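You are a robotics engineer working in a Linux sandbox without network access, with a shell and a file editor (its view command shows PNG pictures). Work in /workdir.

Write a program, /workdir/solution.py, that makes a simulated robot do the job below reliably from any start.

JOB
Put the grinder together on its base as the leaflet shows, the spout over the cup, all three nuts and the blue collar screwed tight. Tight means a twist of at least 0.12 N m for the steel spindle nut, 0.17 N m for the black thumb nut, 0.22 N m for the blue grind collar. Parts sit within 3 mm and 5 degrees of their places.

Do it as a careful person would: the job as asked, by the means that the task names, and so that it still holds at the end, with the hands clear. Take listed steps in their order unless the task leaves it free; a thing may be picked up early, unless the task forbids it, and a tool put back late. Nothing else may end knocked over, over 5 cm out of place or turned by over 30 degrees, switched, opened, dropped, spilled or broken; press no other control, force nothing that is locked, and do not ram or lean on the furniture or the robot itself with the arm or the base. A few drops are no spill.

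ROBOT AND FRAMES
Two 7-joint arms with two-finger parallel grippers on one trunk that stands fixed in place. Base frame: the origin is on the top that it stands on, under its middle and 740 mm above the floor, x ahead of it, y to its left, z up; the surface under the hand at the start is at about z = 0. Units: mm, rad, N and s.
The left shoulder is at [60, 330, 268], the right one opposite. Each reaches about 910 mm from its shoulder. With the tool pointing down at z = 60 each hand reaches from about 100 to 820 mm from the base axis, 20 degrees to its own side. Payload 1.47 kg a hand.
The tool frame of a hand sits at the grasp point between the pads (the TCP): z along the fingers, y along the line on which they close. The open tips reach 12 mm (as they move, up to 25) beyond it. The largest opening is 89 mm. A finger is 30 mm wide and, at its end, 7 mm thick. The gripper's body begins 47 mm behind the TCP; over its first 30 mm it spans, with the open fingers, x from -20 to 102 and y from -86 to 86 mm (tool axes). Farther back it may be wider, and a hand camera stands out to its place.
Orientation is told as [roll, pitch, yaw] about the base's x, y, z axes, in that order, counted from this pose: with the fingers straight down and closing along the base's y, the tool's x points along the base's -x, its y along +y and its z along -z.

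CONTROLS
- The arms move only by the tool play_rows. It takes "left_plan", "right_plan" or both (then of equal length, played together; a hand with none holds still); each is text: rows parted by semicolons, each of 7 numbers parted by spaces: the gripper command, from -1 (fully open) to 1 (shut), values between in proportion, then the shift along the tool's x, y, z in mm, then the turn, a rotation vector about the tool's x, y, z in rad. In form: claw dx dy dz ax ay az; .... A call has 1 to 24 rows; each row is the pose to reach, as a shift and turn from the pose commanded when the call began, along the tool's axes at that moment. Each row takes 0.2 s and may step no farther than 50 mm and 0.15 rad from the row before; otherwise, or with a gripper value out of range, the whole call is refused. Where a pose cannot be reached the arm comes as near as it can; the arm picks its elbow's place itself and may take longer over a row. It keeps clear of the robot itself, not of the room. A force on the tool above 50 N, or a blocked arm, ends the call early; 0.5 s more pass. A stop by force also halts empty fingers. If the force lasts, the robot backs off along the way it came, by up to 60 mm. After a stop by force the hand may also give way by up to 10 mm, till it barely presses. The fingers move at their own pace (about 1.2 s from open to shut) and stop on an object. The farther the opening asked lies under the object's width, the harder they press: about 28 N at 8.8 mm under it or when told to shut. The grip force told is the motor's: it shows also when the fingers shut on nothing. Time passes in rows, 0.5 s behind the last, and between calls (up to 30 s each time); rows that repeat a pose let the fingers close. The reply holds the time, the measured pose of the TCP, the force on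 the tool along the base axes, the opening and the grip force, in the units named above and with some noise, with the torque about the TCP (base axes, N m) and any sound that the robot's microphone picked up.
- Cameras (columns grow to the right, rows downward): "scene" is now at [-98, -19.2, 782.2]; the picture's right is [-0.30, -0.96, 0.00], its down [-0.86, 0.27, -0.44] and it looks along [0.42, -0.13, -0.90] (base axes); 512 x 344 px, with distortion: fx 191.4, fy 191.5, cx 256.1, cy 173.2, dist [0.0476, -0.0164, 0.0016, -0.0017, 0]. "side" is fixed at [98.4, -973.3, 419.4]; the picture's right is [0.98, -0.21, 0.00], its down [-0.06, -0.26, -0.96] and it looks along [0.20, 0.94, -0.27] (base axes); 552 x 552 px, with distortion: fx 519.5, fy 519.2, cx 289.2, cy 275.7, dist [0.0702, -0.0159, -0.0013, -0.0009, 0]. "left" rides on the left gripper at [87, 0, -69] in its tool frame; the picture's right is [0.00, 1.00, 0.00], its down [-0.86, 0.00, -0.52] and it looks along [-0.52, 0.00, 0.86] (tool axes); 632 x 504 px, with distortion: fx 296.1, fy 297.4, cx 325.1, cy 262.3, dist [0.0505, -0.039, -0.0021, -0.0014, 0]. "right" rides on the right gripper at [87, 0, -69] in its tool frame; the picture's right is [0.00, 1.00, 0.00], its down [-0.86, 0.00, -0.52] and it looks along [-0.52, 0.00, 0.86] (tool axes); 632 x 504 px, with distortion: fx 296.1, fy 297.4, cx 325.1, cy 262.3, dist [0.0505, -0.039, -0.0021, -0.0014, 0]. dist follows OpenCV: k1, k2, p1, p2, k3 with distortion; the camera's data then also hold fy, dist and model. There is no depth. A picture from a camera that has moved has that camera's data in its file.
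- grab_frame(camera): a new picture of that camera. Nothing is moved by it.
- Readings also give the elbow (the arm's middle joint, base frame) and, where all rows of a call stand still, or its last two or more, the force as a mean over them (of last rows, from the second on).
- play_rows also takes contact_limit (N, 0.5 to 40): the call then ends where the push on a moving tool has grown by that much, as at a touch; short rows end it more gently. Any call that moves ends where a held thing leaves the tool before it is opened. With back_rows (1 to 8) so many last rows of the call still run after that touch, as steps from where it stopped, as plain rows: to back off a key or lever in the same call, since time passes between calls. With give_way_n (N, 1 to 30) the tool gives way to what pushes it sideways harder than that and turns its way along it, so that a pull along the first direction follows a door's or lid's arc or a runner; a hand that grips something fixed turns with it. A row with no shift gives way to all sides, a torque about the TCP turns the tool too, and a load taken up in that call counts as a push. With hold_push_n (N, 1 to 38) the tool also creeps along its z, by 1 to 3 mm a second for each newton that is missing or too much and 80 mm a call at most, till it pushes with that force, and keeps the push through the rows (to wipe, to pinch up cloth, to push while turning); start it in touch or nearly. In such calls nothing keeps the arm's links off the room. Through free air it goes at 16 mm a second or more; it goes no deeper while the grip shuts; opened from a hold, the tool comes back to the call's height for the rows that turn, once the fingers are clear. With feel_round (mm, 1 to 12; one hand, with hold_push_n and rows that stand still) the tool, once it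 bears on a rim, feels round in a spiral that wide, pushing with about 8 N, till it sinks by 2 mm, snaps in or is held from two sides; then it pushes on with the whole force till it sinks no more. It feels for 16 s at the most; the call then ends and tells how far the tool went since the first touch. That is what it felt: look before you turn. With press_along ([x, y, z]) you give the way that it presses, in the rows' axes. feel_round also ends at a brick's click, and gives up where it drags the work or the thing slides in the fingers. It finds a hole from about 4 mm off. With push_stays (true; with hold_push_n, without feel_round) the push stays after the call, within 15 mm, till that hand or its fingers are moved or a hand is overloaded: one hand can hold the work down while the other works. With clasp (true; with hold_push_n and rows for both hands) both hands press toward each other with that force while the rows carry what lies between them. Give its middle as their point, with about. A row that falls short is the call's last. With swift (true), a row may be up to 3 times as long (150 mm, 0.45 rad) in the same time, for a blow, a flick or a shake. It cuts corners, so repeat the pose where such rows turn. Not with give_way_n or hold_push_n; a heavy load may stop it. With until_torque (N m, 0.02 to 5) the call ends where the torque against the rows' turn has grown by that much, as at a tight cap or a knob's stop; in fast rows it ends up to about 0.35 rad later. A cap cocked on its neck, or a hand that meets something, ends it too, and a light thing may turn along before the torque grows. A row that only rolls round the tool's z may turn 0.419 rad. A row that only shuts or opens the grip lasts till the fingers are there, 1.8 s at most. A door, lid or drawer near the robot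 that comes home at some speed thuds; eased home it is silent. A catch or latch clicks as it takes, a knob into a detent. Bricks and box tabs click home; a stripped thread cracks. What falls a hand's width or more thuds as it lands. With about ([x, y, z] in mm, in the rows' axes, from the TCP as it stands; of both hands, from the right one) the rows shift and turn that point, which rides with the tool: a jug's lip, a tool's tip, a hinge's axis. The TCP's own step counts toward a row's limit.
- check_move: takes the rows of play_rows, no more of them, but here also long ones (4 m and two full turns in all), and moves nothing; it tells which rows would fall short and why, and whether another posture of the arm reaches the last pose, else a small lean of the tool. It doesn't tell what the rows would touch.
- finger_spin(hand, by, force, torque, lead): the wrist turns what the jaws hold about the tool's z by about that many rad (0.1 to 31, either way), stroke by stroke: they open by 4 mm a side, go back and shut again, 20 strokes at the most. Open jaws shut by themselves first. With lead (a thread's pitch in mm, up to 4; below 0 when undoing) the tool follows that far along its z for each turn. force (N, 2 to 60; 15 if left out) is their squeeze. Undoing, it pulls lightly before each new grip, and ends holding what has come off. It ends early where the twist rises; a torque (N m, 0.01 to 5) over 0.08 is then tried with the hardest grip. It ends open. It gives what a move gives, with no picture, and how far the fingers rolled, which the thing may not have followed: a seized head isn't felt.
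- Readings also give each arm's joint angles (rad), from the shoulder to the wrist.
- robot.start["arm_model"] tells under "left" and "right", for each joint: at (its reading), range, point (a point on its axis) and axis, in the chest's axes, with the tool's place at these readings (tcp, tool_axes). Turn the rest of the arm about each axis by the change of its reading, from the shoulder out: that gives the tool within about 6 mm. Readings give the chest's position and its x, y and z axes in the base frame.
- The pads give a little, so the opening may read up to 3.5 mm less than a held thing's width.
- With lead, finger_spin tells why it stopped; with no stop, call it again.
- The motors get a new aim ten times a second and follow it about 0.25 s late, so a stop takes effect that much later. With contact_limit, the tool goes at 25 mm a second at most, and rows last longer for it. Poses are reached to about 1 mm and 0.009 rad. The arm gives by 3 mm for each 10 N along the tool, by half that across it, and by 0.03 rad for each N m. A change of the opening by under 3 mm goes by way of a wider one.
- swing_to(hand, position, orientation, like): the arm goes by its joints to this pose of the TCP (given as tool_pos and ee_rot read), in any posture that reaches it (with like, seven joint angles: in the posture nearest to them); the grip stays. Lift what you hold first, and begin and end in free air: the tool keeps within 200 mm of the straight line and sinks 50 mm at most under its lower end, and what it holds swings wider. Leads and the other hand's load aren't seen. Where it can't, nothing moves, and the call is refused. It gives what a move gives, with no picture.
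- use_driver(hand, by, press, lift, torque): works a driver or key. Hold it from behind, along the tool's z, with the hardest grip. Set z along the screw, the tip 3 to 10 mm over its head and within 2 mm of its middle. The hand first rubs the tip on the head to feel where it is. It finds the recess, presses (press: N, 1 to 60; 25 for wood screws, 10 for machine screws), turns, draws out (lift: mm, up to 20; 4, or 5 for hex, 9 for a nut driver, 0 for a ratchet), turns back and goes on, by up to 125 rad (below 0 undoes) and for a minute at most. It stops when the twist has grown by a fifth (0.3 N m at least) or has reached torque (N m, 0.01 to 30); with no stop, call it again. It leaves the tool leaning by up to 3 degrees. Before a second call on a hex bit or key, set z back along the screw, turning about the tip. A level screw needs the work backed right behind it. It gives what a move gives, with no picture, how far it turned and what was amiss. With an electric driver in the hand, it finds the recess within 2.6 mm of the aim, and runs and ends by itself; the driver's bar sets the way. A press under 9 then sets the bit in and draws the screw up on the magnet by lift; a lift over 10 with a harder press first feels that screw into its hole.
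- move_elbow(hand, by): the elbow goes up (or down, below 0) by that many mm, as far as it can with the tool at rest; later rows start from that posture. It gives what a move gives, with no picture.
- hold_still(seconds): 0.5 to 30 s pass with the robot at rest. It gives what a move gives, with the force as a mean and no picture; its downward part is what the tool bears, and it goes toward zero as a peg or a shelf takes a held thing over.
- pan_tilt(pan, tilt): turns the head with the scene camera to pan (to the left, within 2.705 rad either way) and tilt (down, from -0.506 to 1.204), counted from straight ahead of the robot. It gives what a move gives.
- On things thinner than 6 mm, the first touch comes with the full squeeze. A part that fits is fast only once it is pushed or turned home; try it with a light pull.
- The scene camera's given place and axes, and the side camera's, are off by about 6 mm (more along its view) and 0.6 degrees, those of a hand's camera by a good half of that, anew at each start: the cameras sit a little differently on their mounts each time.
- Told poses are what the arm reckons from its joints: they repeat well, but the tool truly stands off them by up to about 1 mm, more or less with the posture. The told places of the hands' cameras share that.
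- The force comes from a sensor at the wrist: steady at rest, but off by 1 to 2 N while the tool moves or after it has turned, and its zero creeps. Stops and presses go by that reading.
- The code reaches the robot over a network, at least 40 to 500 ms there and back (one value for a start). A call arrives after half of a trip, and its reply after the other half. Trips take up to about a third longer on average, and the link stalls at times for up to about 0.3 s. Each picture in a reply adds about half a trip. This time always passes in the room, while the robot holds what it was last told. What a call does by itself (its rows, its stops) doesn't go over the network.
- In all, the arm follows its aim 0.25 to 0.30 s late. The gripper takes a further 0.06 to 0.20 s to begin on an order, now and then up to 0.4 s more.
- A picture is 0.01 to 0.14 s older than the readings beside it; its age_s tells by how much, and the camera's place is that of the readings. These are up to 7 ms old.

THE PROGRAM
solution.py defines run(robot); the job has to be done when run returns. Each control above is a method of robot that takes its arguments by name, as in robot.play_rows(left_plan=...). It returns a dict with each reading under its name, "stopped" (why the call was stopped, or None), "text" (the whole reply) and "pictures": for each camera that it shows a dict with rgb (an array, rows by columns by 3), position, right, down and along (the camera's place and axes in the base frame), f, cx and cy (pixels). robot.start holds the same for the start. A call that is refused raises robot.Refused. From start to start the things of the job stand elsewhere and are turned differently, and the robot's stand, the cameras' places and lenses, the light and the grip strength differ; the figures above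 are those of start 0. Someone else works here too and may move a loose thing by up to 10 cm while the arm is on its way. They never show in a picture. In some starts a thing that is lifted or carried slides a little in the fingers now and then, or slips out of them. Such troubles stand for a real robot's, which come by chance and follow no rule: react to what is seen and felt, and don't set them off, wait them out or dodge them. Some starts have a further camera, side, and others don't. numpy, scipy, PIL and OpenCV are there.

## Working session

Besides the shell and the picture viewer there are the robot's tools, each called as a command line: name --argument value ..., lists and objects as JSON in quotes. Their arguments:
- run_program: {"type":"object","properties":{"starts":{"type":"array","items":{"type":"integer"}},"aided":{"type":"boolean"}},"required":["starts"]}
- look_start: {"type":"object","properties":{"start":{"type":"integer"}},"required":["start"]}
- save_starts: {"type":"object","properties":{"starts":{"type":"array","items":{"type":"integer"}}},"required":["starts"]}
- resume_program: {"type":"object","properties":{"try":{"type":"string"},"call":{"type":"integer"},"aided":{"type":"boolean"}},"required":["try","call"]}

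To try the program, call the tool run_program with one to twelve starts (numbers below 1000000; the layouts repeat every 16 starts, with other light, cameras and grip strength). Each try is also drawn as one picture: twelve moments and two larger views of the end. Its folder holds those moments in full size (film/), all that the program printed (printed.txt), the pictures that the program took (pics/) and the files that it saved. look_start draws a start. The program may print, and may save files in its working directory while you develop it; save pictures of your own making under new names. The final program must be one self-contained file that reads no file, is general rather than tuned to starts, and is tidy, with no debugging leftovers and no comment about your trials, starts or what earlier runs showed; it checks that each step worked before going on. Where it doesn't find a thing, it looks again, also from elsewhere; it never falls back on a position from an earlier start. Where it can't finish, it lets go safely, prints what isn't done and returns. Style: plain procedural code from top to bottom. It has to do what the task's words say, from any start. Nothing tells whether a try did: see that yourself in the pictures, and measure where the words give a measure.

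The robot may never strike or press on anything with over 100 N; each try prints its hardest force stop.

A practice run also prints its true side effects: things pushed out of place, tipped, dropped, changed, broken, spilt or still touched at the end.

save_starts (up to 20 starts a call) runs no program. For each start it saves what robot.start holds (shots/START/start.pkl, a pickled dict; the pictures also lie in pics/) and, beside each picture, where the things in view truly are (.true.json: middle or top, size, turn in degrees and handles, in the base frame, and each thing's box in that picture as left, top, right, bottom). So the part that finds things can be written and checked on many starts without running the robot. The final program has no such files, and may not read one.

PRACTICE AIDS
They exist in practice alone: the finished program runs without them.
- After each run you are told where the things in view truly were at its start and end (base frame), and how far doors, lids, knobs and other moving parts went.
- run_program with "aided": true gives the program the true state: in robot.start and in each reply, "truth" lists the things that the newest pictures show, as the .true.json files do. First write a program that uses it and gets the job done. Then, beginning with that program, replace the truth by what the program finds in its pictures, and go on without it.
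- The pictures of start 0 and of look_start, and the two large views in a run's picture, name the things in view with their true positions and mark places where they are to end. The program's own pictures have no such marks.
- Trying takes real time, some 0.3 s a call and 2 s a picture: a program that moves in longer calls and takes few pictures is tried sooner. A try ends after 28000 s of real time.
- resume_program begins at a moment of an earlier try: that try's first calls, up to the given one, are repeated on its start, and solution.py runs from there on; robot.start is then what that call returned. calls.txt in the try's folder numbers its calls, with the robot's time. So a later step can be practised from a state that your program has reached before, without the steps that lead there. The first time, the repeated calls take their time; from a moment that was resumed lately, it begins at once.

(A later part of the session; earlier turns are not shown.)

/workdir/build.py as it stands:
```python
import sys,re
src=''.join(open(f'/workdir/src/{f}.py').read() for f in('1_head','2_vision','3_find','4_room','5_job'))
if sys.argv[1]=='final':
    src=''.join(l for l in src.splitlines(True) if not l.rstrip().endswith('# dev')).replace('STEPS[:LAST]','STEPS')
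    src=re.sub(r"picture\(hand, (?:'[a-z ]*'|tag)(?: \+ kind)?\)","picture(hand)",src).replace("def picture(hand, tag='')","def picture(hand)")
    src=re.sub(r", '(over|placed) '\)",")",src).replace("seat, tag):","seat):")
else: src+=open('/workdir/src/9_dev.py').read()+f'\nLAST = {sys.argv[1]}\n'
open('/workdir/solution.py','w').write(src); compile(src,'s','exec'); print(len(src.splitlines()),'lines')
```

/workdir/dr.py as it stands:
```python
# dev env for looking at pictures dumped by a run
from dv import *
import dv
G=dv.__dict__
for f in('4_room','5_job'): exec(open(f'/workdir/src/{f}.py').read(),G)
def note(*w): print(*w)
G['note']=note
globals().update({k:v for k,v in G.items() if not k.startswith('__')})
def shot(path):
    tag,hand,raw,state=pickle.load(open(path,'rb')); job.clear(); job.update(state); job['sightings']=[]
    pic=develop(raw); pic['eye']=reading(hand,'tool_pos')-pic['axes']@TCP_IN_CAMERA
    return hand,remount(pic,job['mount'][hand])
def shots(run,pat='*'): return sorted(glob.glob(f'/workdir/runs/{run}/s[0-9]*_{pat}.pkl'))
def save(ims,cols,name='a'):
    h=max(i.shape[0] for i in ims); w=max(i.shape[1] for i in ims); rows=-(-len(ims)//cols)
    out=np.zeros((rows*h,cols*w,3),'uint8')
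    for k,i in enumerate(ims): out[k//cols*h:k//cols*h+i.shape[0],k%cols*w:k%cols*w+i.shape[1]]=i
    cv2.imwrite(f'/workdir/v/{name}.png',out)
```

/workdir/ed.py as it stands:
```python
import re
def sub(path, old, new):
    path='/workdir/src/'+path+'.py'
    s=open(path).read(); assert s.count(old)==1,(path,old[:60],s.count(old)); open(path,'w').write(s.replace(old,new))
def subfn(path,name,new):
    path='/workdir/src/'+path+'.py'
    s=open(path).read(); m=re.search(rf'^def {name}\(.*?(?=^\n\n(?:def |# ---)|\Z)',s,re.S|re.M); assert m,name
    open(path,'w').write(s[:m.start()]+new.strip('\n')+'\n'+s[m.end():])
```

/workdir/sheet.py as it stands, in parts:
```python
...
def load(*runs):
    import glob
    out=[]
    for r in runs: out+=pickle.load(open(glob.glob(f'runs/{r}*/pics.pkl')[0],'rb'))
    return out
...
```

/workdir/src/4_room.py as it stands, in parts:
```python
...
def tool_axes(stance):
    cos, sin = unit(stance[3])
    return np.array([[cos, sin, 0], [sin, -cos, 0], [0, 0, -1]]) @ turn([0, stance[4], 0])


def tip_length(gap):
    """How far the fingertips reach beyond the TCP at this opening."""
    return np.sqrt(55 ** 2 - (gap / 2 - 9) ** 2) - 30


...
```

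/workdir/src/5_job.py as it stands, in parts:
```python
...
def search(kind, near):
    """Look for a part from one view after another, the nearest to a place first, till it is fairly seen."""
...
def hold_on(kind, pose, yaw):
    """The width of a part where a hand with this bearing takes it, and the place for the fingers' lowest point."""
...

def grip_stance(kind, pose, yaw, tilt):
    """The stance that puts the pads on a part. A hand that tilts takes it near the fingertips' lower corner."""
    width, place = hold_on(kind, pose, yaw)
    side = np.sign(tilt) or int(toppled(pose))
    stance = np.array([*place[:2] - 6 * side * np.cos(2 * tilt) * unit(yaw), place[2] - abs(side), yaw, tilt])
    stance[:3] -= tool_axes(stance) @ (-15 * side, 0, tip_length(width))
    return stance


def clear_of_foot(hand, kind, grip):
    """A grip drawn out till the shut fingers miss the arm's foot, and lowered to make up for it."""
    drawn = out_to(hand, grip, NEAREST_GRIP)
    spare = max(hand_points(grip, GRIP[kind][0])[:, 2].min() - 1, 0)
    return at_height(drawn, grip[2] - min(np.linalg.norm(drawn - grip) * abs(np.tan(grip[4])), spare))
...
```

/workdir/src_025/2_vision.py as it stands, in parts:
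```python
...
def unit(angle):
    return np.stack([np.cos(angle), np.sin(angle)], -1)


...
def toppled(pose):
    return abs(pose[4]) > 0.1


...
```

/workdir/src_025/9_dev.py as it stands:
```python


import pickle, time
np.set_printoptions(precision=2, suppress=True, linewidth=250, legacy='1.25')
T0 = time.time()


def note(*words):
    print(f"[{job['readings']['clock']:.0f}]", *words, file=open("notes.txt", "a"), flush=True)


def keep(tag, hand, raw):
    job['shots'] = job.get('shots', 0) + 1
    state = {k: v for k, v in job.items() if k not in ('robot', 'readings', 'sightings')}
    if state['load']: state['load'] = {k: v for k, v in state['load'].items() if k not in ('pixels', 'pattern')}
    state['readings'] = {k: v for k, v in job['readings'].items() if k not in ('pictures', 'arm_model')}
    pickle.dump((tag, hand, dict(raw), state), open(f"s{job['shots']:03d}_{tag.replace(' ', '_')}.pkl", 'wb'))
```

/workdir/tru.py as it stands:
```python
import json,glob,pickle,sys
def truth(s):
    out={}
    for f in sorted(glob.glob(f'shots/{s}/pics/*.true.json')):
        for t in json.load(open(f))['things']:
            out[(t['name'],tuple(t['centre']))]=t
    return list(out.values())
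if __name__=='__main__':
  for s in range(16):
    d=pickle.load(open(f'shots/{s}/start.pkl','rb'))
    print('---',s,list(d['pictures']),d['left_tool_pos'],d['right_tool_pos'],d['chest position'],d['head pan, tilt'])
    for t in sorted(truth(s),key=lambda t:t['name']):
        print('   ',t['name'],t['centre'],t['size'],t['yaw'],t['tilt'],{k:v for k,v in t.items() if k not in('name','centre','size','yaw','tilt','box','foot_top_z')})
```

```bash
cd /workdir; sed -n '/STEP sweeper/,/STEP cone/p' runs/025_start49/notes.txt | cut -c1-230; echo; grep -A3 "grip sweeper" runs/02[025]_*/notes.txt runs/01[5-9]*/notes.txt | grep -v "tilt 0.0" | grep -A3 "grip sweeper" | cut -c1-200
```

```text
[164] STEP sweeper
[166]   close [ 190.89 -246.77] [(0.65, 'sweeper', [0.5, -0.9], 0, 0), (0.54, 'spindle nut', [1.7, 0.7], 0, 0), (0.47, 'cone', [4.6, 1.9], 0, 0), (0.38, 'spindle nut', [9.6, 19.5], 0, 0)]
[166]   grip sweeper right r 155 roll 0.2 tilt -0.3 room 13
[175]   low [ 9.5  -0.16 24.07] dz -0.6 shift [ 0.62  0.95 -0.19] 0.49
[177]   gap 28.5
[182]   travel miss right [ 250.64 -210.49  219.97    0.56    0.  ] [-2.34 -3.01 -8.67  0.    0.  ] [ 0.61 -0.94 -0.05  2.81 -0.04  1.27  0.03]
[184]   straighten [ 0.61 -0.94 -0.05  2.81 -0.04  1.27  0.03] [ 0.55 -0.87  0.01  2.77  0.01  1.24 -0.01]
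[186]   close [ 191.35 -247.66] [(0.55, 'sweeper', [2.2, 3.5], 0, 0), (0.55, 'spindle nut', [3.5, 4.9], 0, 0), (0.51, 'cone', [5.8, 5.5], 0, 0), (0.39, 'spindle nut', [-8.3, 19.9], 0, 0)]
[186]   grip sweeper right r 159 roll 2.2 tilt 0.3 room 39
[196]   low [-10.14   0.04  24.81] dz 0.3 shift [-0.94 -0.35 -0.29] 0.6
[198]   shut 44.5 [-9.41 -0.   26.4 ] shift [-1.55  0.61 -0.47] 0.0 0.61
[200]   stop play_rows stopped in row 3 (right hand): the held thing left the tool; the commanded pose is now the measured one
[200]   set down [ 327.76 -339.09   28.23    1.96    0.3 ] [-130.16   93.69   25.77    0.81   -0.  ] 3.9
[203]   LOST sweeper between [ 193.55 -244.21] [ 198.78 -245.82]
[206]   straighten [ 1.01 -0.87 -1.01  3.09 -0.63  1.   -2.01] [ 0.58 -0.82 -0.02  2.89 -0.02  1.07 -2.2 ]
[222]   straighten [ 0.34 -1.1   0.51  2.57  0.45  1.61 -0.57] [ 1.14 -0.88  0.02  2.59  0.02  1.43 -0.02]
[224]   close [ 104.56 -223.26] [(0.73, 'spindle nut', [4.4, 1.5], 0, 0), (0.62, 'cone', [5.8, 4.9], 0, 0), (0.53, 'sweeper', [90.6, -19.7], 0, 0), (0.43, 'sweeper', [90.6, -19.7], 0, 0)]
[236]   examined 0.35 [ 108.6  -223.72    3.44] lean 0 lowest -1.6
[248]   close [ 195.54 -242.76] [(0.59, 'spindle nut', [2.1, 1.7], 0, 0), (0.56, 'sweeper', [0.7, 0.7], 0, 0), (0.47, 'sweeper', [0.7, 0.7], 0, 0), (0.47, 'cone', [4.6, 3.2], 0, 0)]
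[255]   straighten [ 1.17 -0.99 -0.61  2.92 -0.55  1.18 -1.11] [ 0.58 -0.81 -0.01  2.91 -0.01  1.04 -1.56]
[266]   straighten [-0.07 -1.02  0.66  2.92  0.6   1.2   1.07] [ 0.55 -0.81  0.03  2.91  0.03  1.04  1.55]
[268]   examined 0.58 [ 196.23 -242.32    4.84] lean 0 lowest -0.2
[268]   grip sweeper right r 162 roll 0.0 tilt -0.3 room 12
[279]   stop play_rows stopped in row 4 (right hand): the force on the tool changed by as much as was asked; the commanded pose now lies on the row's line, as far along as t
[280]   stop play_rows stopped in row 2 (right hand): the force on the tool changed by as much as was asked; the commanded pose now lies on the row's line, as far along as t
[280]   low [ 9.61 -0.43 36.9 ] dz 11.7 shift [ 0.4   0.73 -0.12] 0.5
[284]   straighten [ 0.9  -0.45 -0.42  3.05 -0.26  0.83  0.18] [ 0.56 -0.8   0.    2.92  0.01  1.03 -0.01]
[285]   close [ 196.23 -242.32] [(0.56, 'spindle nut', [0.7, 1.8], 0, 0), (0.55, 'sweeper', [-0.4, 0.3], 0, 0), (0.48, 'cone', [3.5, 3.1], 0, 0), (0.46, 'sweeper', [-0.4, 0.3], 0, 0)]
[298]   examined 0.58 [ 196.29 -242.26    5.27] lean 0 lowest 0.3
[298]   check [ 195.31 -241.88   31.16    2.77    0.3 ] right hand would fall short: row 14, 15, 16, 17, 18 (row 14: joint 2, 4 at its end (1 is at the shoulder); short by 5.0 mm and 4.852 rad; another posture of the arm reaches t
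[298]   grip sweeper right r 162 roll -2.2 tilt 0.3 room 13
[309]   low [-10.33   0.02  24.75] dz 0.3 shift [ 0.51 -0.71  0.16] 0.61
[311]   shut 44.9 [-10.37   0.    25.06] shift [ 0.31 -0.33  0.1 ] 0.0 0.52
[319]   stop play_rows stopped in row 15 (right hand): the force on the tool changed by as much as was asked; the commanded pose now lies on the row's line, as far along as 
[319]   set down [ 326.72 -372.28   27.03   -2.15    0.3 ] [0.58 0.48 0.07 6.28 0.  ] 44.9
[324]   straighten [-0.15 -0.08  0.13  2.81 -0.43  0.62  2.51] [-0.29 -0.63  0.14  2.81  0.1   0.96  1.9 ]
[328]   close [ 328.64 -369.74] [(0.73, 'sweeper', [-0.4, 0.1], 0, 0), (0.7, 'sweeper', [-0.4, 0.1], 0, 0), (0.45, 'spindle nut', [1.3, 0.7], 0, 0), (0.42, 'cone', [1.8, -0.2], 0, 0)]
[336]   straighten [ 0.43 -0.63 -0.64  2.86 -0.48  0.87 -1.2 ] [-0.13 -0.6  -0.02  2.83 -0.01  0.91 -1.56]
[347]   straighten [-0.71 -0.62  0.61  2.86  0.46  0.86  1.23] [-0.32 -0.61  0.18  2.83  0.13  0.92  1.47]
[348]   examined 0.64 [ 328.21 -369.67    5.34] lean 0 lowest 0.3
[348]   grip sweeper right r 271 roll 0.0 tilt 0.0 room 20
[361]   low [-0.47 -0.15 23.6 ] dz -0.4 shift [ 0.46 -0.07 -0.  ] 0.63
[362]   shut 45.6 [-0.78 -0.   24.  ] shift [ 0.1  -0.21  0.  ] 0.0 0.59
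[366]   base [ 0.08  0.57 -0.01] 0.89
[366]   slid 0.0 0.52 next 0.19 45.6
[368]   slid 0.0 0.51 next 0.16 45.6
[372]   above [0.09 0.31] -0.12644485498109667
[375]   stop play_rows stopped in row 11 (right hand): the force on the tool changed by as much as was asked; the commanded pose now lies on the row's line, as far along as 
[375]   insert 0 [ 0.53 -0.14 -0.3 ] [-0.1 -0.1  0.9]
[378]   base [ 0.11 -0.29 -0.  ] 0.91
[378]   placed [0.52 0.28] 0.63
[378] STEP cone

runs/022_start33/notes.txt:[155]   grip sweeper right r 156 roll 0.2 tilt -0.3 room 14
runs/022_start33/notes.txt-[160]   low [11.01  0.04 25.28] dz -0.2 shift [ 0.57 -0.03 -0.18] 0.56
runs/022_start33/notes.txt-[162]   gap 22.0
runs/022_start33/notes.txt-[167]   travel miss right [ 251.44 -211.78  218.73    0.55    0.  ] [-1.84 -1.22 -6.63 -0.    0.01] [ 0.6  -0.94 -0.04  2.8  -0.03  1.27  0.04]
--
runs/022_start33/notes.txt:[170]   grip sweeper right r 158 roll 2.2 tilt 0.3 room 36
runs/022_start33/notes.txt-[178]   low [-10.33  -0.57  25.92] dz 0.2 shift [-0.14 -0.42 -0.04] 0.66
runs/022_start33/notes.txt-[179]   shut 39.6 [-10.28  -0.    28.54] shift [-0.15  0.91 -0.04] 0.0 0.62
runs/022_start33/notes.txt-[182]   stop play_rows stopped in row 3 (right hand): the held thing left the tool; the commanded pose is now the measured one
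--
runs/022_start33/notes.txt:[220]   grip sweeper right r 160 roll 2.2 tilt 0.3 room 39
runs/022_start33/notes.txt-[228]   low [-9.6  -0.03 25.5 ] dz -0.4 shift [ 0.17 -0.52  0.06] 0.65
runs/022_start33/notes.txt-[229]   gap 29.2
runs/022_start33/notes.txt-[235]   straighten [ 0.69 -0.56 -0.5   3.14 -0.1   0.74 -2.4 ] [ 0.58 -0.82 -0.02  2.89 -0.01  1.07 -2.19]
--
runs/022_start33/notes.txt:[765]   grip sweeper right r 119 roll 0.8 tilt -0.45 room 13
runs/022_start33/notes.txt-[772]   low [12.06 -0.01 25.49] dz -0.2 shift [ 0.58 -0.95 -0.28] 0.38
runs/022_start33/notes.txt-[774]   gap 20.8
runs/022_start33/notes.txt-[779]   straighten [ 1.11 -0.5   0.46  3.14  0.04  0.87 -0.48] [ 1.11 -0.81  0.02  2.92  0.01  1.03 -0.81]
--
runs/022_start34/notes.txt:[178]   grip sweeper left r 199 roll 0.6 tilt -0.15 room 21
runs/022_start34/notes.txt-[184]   low [ 9.17 -0.22 25.1 ] dz 0.0 shift [-0.19  0.09  0.03] 0.63
runs/022_start34/notes.txt-[186]   shut 44.5 [ 9.1  -0.   25.21] shift [-0.2   0.02  0.03] 0.0 0.6
runs/022_start34/notes.txt-[195]   stop play_rows stopped in row 15 (left hand): the force on the tool changed by as much as was asked; the commanded pose now lies on the row's line, as far along as t
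--
runs/022_start37/notes.txt:[171]   grip sweeper right r 119 roll 0.0 tilt -0.45 room 38
runs/022_start37/notes.txt-[176]   low [11.66 -0.51 25.46] dz -0.4 shift [ 0.17 -0.18 -0.09] 0.6
runs/022_start37/notes.txt-[178]   shut 45.5 [11.57 -0.   25.73] shift [ 0.05 -0.11 -0.02] 0.0 0.64
runs/022_start37/notes.txt-[186]   stop play_rows stopped in row 15 (right hand): the force on the tool changed by as much as was asked; the commanded pose now lies on the row's line, as far along as 
--
runs/022_start38/notes.txt:[189]   grip sweeper right r 166 roll -0.4 tilt -0.3 room 19
runs/022_start38/notes.txt-[194]   low [10.22  0.14 25.61] dz -0.1 shift [-0.42 -0.55  0.13] 0.63
runs/022_start38/notes.txt-[197]   gap 20.0
runs/022_start38/notes.txt-[203]   straighten [-0.21 -0.43 -0.47  3.05 -0.16  0.78  0.4 ] [-0.48 -0.81 -0.    2.92 -0.    1.03  0.41]
--
runs/022_start38/notes.txt:[205]   grip sweeper right r 170 roll -2.0 tilt 0.3 room 21
runs/022_start38/notes.txt-[213]   low [-10.68  -0.41  26.11] dz 0.5 shift [-0.49  0.03 -0.15] 0.69
runs/022_start38/notes.txt-[216]   shut 45.5 [-10.55  -0.    26.15] shift [-0.51  0.04 -0.16] 0.0 0.65
runs/022_start38/notes.txt-[224]   set down [ 389.91 -372.06   28.19   -2.12    0.3 ] [-0.31  0.06 -0.09  6.29  0.  ] 45.5
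--
runs/025_start49/notes.txt:[166]   grip sweeper right r 155 roll 0.2 tilt -0.3 room 13
runs/025_start49/notes.txt-[175]   low [ 9.5  -0.16 24.07] dz -0.6 shift [ 0.62  0.95 -0.19] 0.49
runs/025_start49/notes.txt-[177]   gap 28.5
runs/025_start49/notes.txt-[182]   travel miss right [ 250.64 -210.49  219.97    0.56    0.  ] [-2.34 -3.01 -8.67  0.    0.  ] [ 0.61 -0.94 -0.05  2.81 -0.04  1.27  0.03]
--
runs/025_start49/notes.txt:[186]   grip sweeper right r 159 roll 2.2 tilt 0.3 room 39
runs/025_start49/notes.txt-[196]   low [-10.14   0.04  24.81] dz 0.3 shift [-0.94 -0.35 -0.29] 0.6
runs/025_start49/notes.txt-[198]   shut 44.5 [-9.41 -0.   26.4 ] shift [-1.55  0.61 -0.47] 0.0 0.61
runs/025_start49/notes.txt-[200]   stop play_rows stopped in row 3 (right hand): the held thing left the tool; the commanded pose is now the measured one
--
runs/025_start49/notes.txt:[268]   grip sweeper right r 162 roll 0.0 tilt -0.3 room 12
runs/025_start49/notes.txt-[279]   stop play_rows stopped in row 4 (right hand): the force on the tool changed by as much as was asked; the commanded pose now lies on the row's line, as far along as t
runs/025_start49/notes.txt-[280]   stop play_rows stopped in row 2 (right hand): the force on the tool changed by as much as was asked; the commanded pose now lies on the row's line, as far along as t
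runs/025_start49/notes.txt-[280]   low [ 9.61 -0.43 36.9 ] dz 11.7 shift [ 0.4   0.73 -0.12] 0.5
--
runs/025_start49/notes.txt:[298]   grip sweeper right r 162 roll -2.2 tilt 0.3 room 13
runs/025_start49/notes.txt-[309]   low [-10.33   0.02  24.75] dz 0.3 shift [ 0.51 -0.71  0.16] 0.61
runs/025_start49/notes.txt-[311]   shut 44.9 [-10.37   0.    25.06] shift [ 0.31 -0.33  0.1 ] 0.0 0.52
runs/025_start49/notes.txt-[319]   stop play_rows stopped in row 15 (right hand): the force on the tool changed by as much as was asked; the commanded pose now lies on the row's line, as far along as 
--
runs/025_start50/notes.txt:[174]   grip sweeper left r 199 roll 0.6 tilt -0.15 room 21
runs/025_start50/notes.txt-[181]   low [10.    0.13 23.5 ] dz -0.3 shift [-0.13 -0.17  0.02] 0.63
runs/025_start50/notes.txt-[183]   shut 44.5 [ 9.4   0.   24.71] shift [ 0.11  0.1  -0.01] 0.0 0.62
runs/025_start50/notes.txt-[191]   stop play_rows stopped in row 15 (left hand): the force on the tool changed by as much as was asked; the commanded pose now lies on the row's line, as far along as t
--
runs/025_start53/notes.txt:[161]   grip sweeper right r 119 roll 0.0 tilt -0.45 room 38
runs/025_start53/notes.txt-[169]   low [11.6  -0.05 24.38] dz -0.2 shift [ 0.06 -0.29 -0.03] 0.61
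runs/025_start53/notes.txt-[171]   shut 45.6 [11.27 -0.   25.2 ] shift [ 0.34 -0.01 -0.16] 0.0 0.62
runs/025_start53/notes.txt-[179]   stop play_rows stopped in row 15 (right hand): the force on the tool changed by as much as was asked; the commanded pose now lies on the row's line, as far along as 
--
runs/019_start1/notes.txt:[191]   grip sweeper right r 156 roll 0.2 tilt -0.3 room 13
runs/019_start1/notes.txt-[197]   low [10.23 -0.46 25.1 ] dz -0.6 shift [-0.33  0.58  0.1 ] 0.52
runs/019_start1/notes.txt-[200]   gap 25.5
runs/019_start1/notes.txt-[206]   travel miss right [ 250.66 -210.52  219.12    0.56    0.  ] [-1.96 -2.28 -6.92 -0.   -0.  ] [ 0.58 -0.93 -0.03  2.8  -0.02  1.28  0.01]
--
runs/019_start1/notes.txt:[209]   grip sweeper right r 159 roll -2.2 tilt 0.3 room 14
runs/019_start1/notes.txt-[219]   low [-10.72  -0.06  26.2 ] dz 0.6 shift [ 0.53 -0.97  0.16] 0.7
runs/019_start1/notes.txt-[221]   shut 44.7 [-10.62   0.    26.23] shift [ 0.63 -0.32  0.2 ] 0.0 0.61
runs/019_start1/notes.txt-[228]   set down [ 327.51 -372.01   28.24   -2.15    0.3 ] [ 0.79 -0.09  0.06  6.28 -0.  ] 44.7
--
runs/019_start2/notes.txt:[158]   grip sweeper left r 199 roll 0.6 tilt -0.15 room 22
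runs/019_start2/notes.txt-[164]   low [ 8.94 -0.64 24.95] dz -0.2 shift [-0.56 -0.2   0.09] 0.64
runs/019_start2/notes.txt-[166]   shut 44.5 [ 8.98 -0.   24.95] shift [-0.77 -0.22  0.11] 0.0 0.65
runs/019_start2/notes.txt-[173]   stop play_rows stopped in row 5 (left hand): the force on the tool changed by as much as was asked; the commanded pose now lies on the row's line, as far along as th
--
runs/019_start5/notes.txt:[161]   grip sweeper right r 119 roll 0.0 tilt -0.45 room 39
runs/019_start5/notes.txt-[166]   low [10.88 -0.54 25.95] dz -0.3 shift [ 0.22  0.25 -0.11] 0.6
runs/019_start5/notes.txt-[168]   shut 45.6 [10.94 -0.   26.03] shift [ 0.06 -0.33 -0.03] 0.0 0.64
runs/019_start5/notes.txt-[174]   stop play_rows stopped in row 5 (right hand): the force on the tool changed by as much as was asked; the commanded pose now lies on the row's line, as far along as t
--
runs/019_start6/notes.txt:[169]   grip sweeper right r 166 roll -0.4 tilt -0.3 room 20
runs/019_start6/notes.txt-[175]   low [ 9.68 -0.27 24.84] dz -1.0 shift [ 0.12  0.37 -0.04] 0.65
runs/019_start6/notes.txt-[177]   gap 19.9
runs/019_start6/notes.txt-[182]   travel miss right [ 258.19 -436.52  203.13   -0.49    0.  ] [-1.79  2.62 -6.23  0.   -0.01] [-0.34 -0.93 -0.13  2.83 -0.11  1.24  0.12]
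--
runs/019_start6/notes.txt:[185]   grip sweeper right r 171 roll -2.0 tilt 0.3 room 19
runs/019_start6/notes.txt-[192]   low [-10.65  -0.18  25.7 ] dz 0.1 shift [ 0.58 -0.24  0.18] 0.7
runs/019_start6/notes.txt-[194]   shut 45.6 [-10.66   0.    25.8 ] shift [ 0.51 -0.22  0.16] 0.0 0.71
runs/019_start6/notes.txt-[200]   stop play_rows stopped in row 5 (right hand): the force on the tool changed by as much as was asked; the commanded pose now lies on the row's line, as far along as t
```

```bash
cd /workdir; cat > t_v.py <<'E'
from dr import *
ims=[]
for p in ['runs/025_start49/s033_low_sweeper.pkl','runs/025_start49/s036_shut_sweeper.pkl','runs/025_start49/s056_shut_sweeper.pkl',shots('025_start53','shut_sweeper')[0],shots('025_start53','low_sweeper')[0],shots('025_start53','placed_sweeper')[0]]:
    tag,hand,raw,state=pickle.load(open(p,'rb')); ims.append(cv2.resize(cv2.cvtColor(raw['rgb'],cv2.COLOR_RGB2BGR)[220:440,215:435] if 'placed' not in p else cv2.cvtColor(raw['rgb'],cv2.COLOR_RGB2BGR)[70:290,215:435],None,fx=2,fy=2,interpolation=cv2.INTER_CUBIC))
save(ims,3)
E
python3 t_v.py
```

```text
(no output)
```

View /workdir/v/a.png

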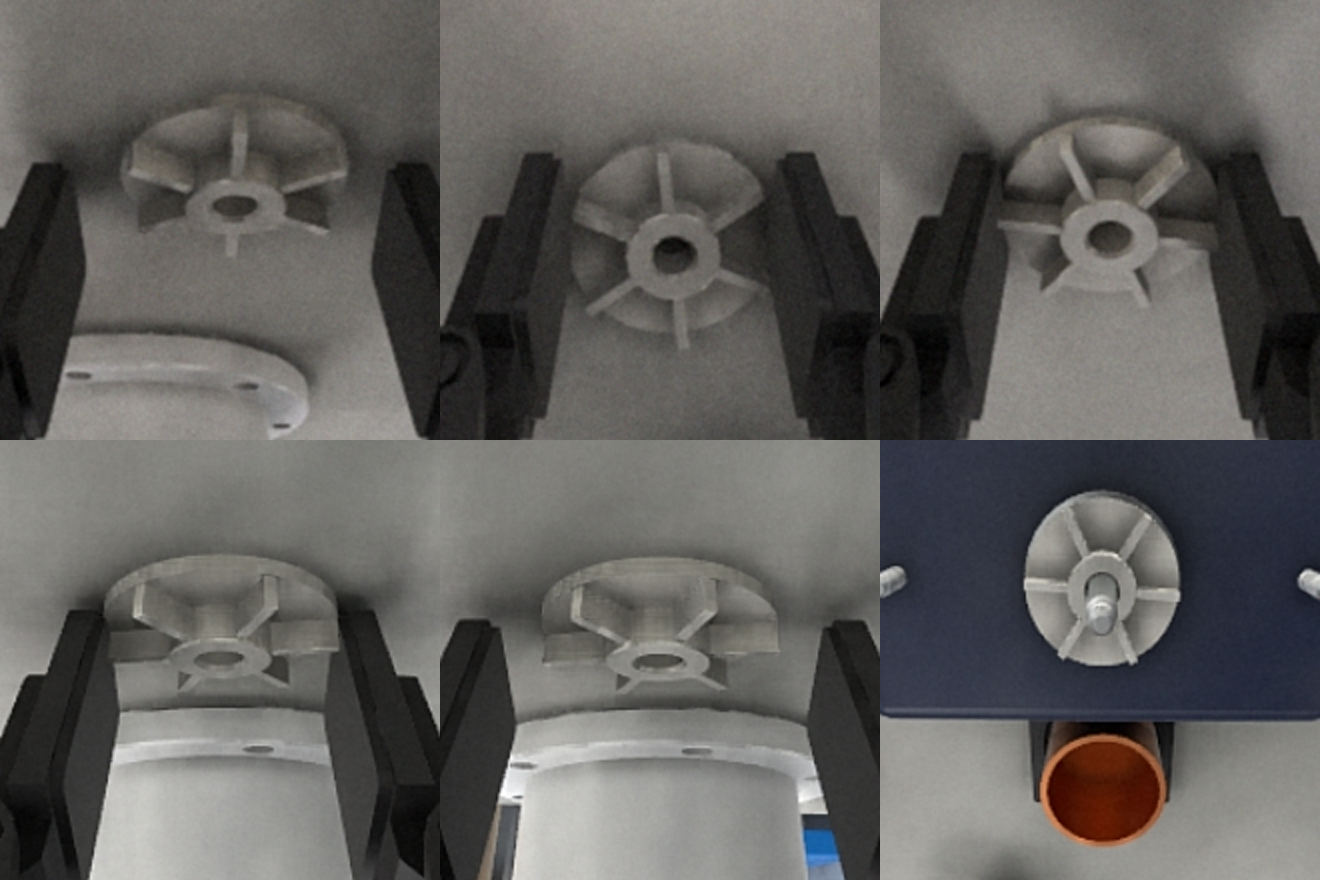

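```bash
cd /workdir; cat > t_gr.py <<'E'
import glob,re,collections,sys
C=collections.defaultdict(list)
for run in sorted(sum([glob.glob('runs/'+g+'_*/notes.txt') for g in sys.argv[1:]],[])):
    L=open(run).read().split('\n')
    for i,l in enumerate(L):
        m=re.search(r'grip (.*) (left|right) r (\d+) roll (\S+) tilt (\S+) room (\S+)',l)
        if not m: continue
        res='?'
        for j,k in enumerate(L[i+1:i+14]):
            if ' shut ' in k:
                res='ok'
                if 'left the tool' in L[i+j+2] and int(re.match(r'\[(\d+)',L[i+j+2])[1])-int(re.match(r'\[(\d+)',k)[1])<=3: res='lift'
                break
            if '  gap ' in k: res='gap'; break
            if ' close ' in k: res='low'; break
        C[(m[1],float(m[5]))].append(res if res=='ok' else res+run.split('/')[1].replace('_start','.'))
for k in sorted(C):
    v=C[k]; print(k,v.count('ok'),[x for x in v if x!='ok'])
E
python3 t_gr.py 019 020 021 022 025
```

```text
('bush', -0.45) 2 []
('bush', -0.3) 6 []
('bush', -0.15) 4 []
('bush', 0.0) 33 []
('bush', 0.3) 2 []
('bush', 1.1) 1 ['low022.62']
('bush', 1.3) 0 ['low022.62']
('collar', 0.0) 30 ['low022.32']
('cone', -0.3) 3 ['gap019.10', 'lift019.4', 'low025.52']
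('cone', -0.15) 6 ['low022.43']
('cone', 0.0) 32 ['low022.45']
('cone', 1.1) 1 ['gap025.52']
('cup', -0.3) 3 []
('cup', -0.15) 3 []
('cup', 0.0) 37 ['low025.59']
('cup', 0.7) 1 []
('guard', -0.45) 2 []
('guard', -0.3) 3 []
('guard', -0.15) 5 []
('guard', 0.0) 31 ['low019.3']
('hopper', -0.3) 7 []
('hopper', -0.15) 1 ['low019.5', 'gap019.5']
('hopper', 0.0) 37 ['low019.5', 'low019.5', 'gap019.5', 'gap019.5']
('hopper', 0.3) 0 ['low019.5', 'gap019.5']
('housing', 0.0) 33 []
('lid', -0.3) 9 []
('lid', 0.0) 30 []
('ring', -0.6) 1 []
('ring', -0.45) 2 []
('ring', -0.3) 3 []
('ring', -0.15) 2 []
('ring', 0.0) 30 ['lift022.44']
('seal', -0.45) 2 []
('seal', -0.15) 4 []
('seal', 0.0) 29 ['low025.57']
('spindle nut', -0.6) 0 ['gap019.1']
('spindle nut', -0.45) 3 ['gap019.1', 'low025.49']
('spindle nut', -0.3) 0 ['gap019.1']
('spindle nut', -0.15) 6 ['gap019.1']
('spindle nut', 0.0) 31 ['gap019.1', 'gap019.1', 'gap019.1', 'lift022.62']
('spindle nut', 0.3) 0 ['gap019.1']
('spindle nut', 0.5) 0 ['gap019.1']
('spindle nut', 0.7) 0 ['gap019.1']
('sweeper', -0.45) 3 ['gap022.33']
('sweeper', -0.3) 0 ['gap019.1', 'gap019.6', 'gap022.33', 'gap022.38', 'gap025.49', 'low025.49']
('sweeper', -0.15) 3 []
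('sweeper', 0.0) 34 ['low019.6', 'low022.33', 'low022.33', 'low025.61']
('sweeper', 0.3) 4 ['lift022.33', 'gap022.33', 'lift025.49']
('thumb nut', -0.45) 1 []
('thumb nut', -0.3) 5 []
('thumb nut', -0.15) 6 []
('thumb nut', 0.0) 62 ['gap019.5']
('worm', -0.6) 1 []
('worm', -0.45) 2 []
('worm', -0.3) 2 []
('worm', -0.15) 4 []
('worm', 0.0) 31 []
('worm', 0.3) 1 []
('worm', 0.7) 1 []
```

```bash
cd /workdir; cat > e31.py <<'E'
from ed import *
subfn('5_job','grip_stance','''
def grip_stance(kind, pose, yaw, tilt):
    """The stance that puts the pads on a part.

    A hand that tilts takes it near the fingertips' lower corner, and the sweeper's thin rim by the very corner.
    """
    width, place = hold_on(kind, pose, yaw)
    side = np.sign(tilt) or int(toppled(pose))
    short = 1.5 if kind == 'sweeper' and tilt else 6
    stance = np.array([*place[:2] - short * side * np.cos(2 * tilt) * unit(yaw), place[2] - abs(side), yaw, tilt])
    stance[:3] -= tool_axes(stance) @ (-15 * side, 0, tip_length(width))
    return stance
''')
E
python3 e31.py; python3 build.py 15; python3 mock.py 0 1 2>&1 | tail -3; rm -f replies.txt notes.txt; cp -r src src_031
```

```text
1712 lines
the grinder is put together
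1 clock 456 pics 117 cpu 10.1 base [(0.67, array([-8., -5.,  0.]))] stock [15]
     [('sweeper', 155, 0.2, -0.3, 17), ('worm', 139, 0.0, -0.3, 36), ('spindle nut', 118, -0.8, -0.45, 18)]
```

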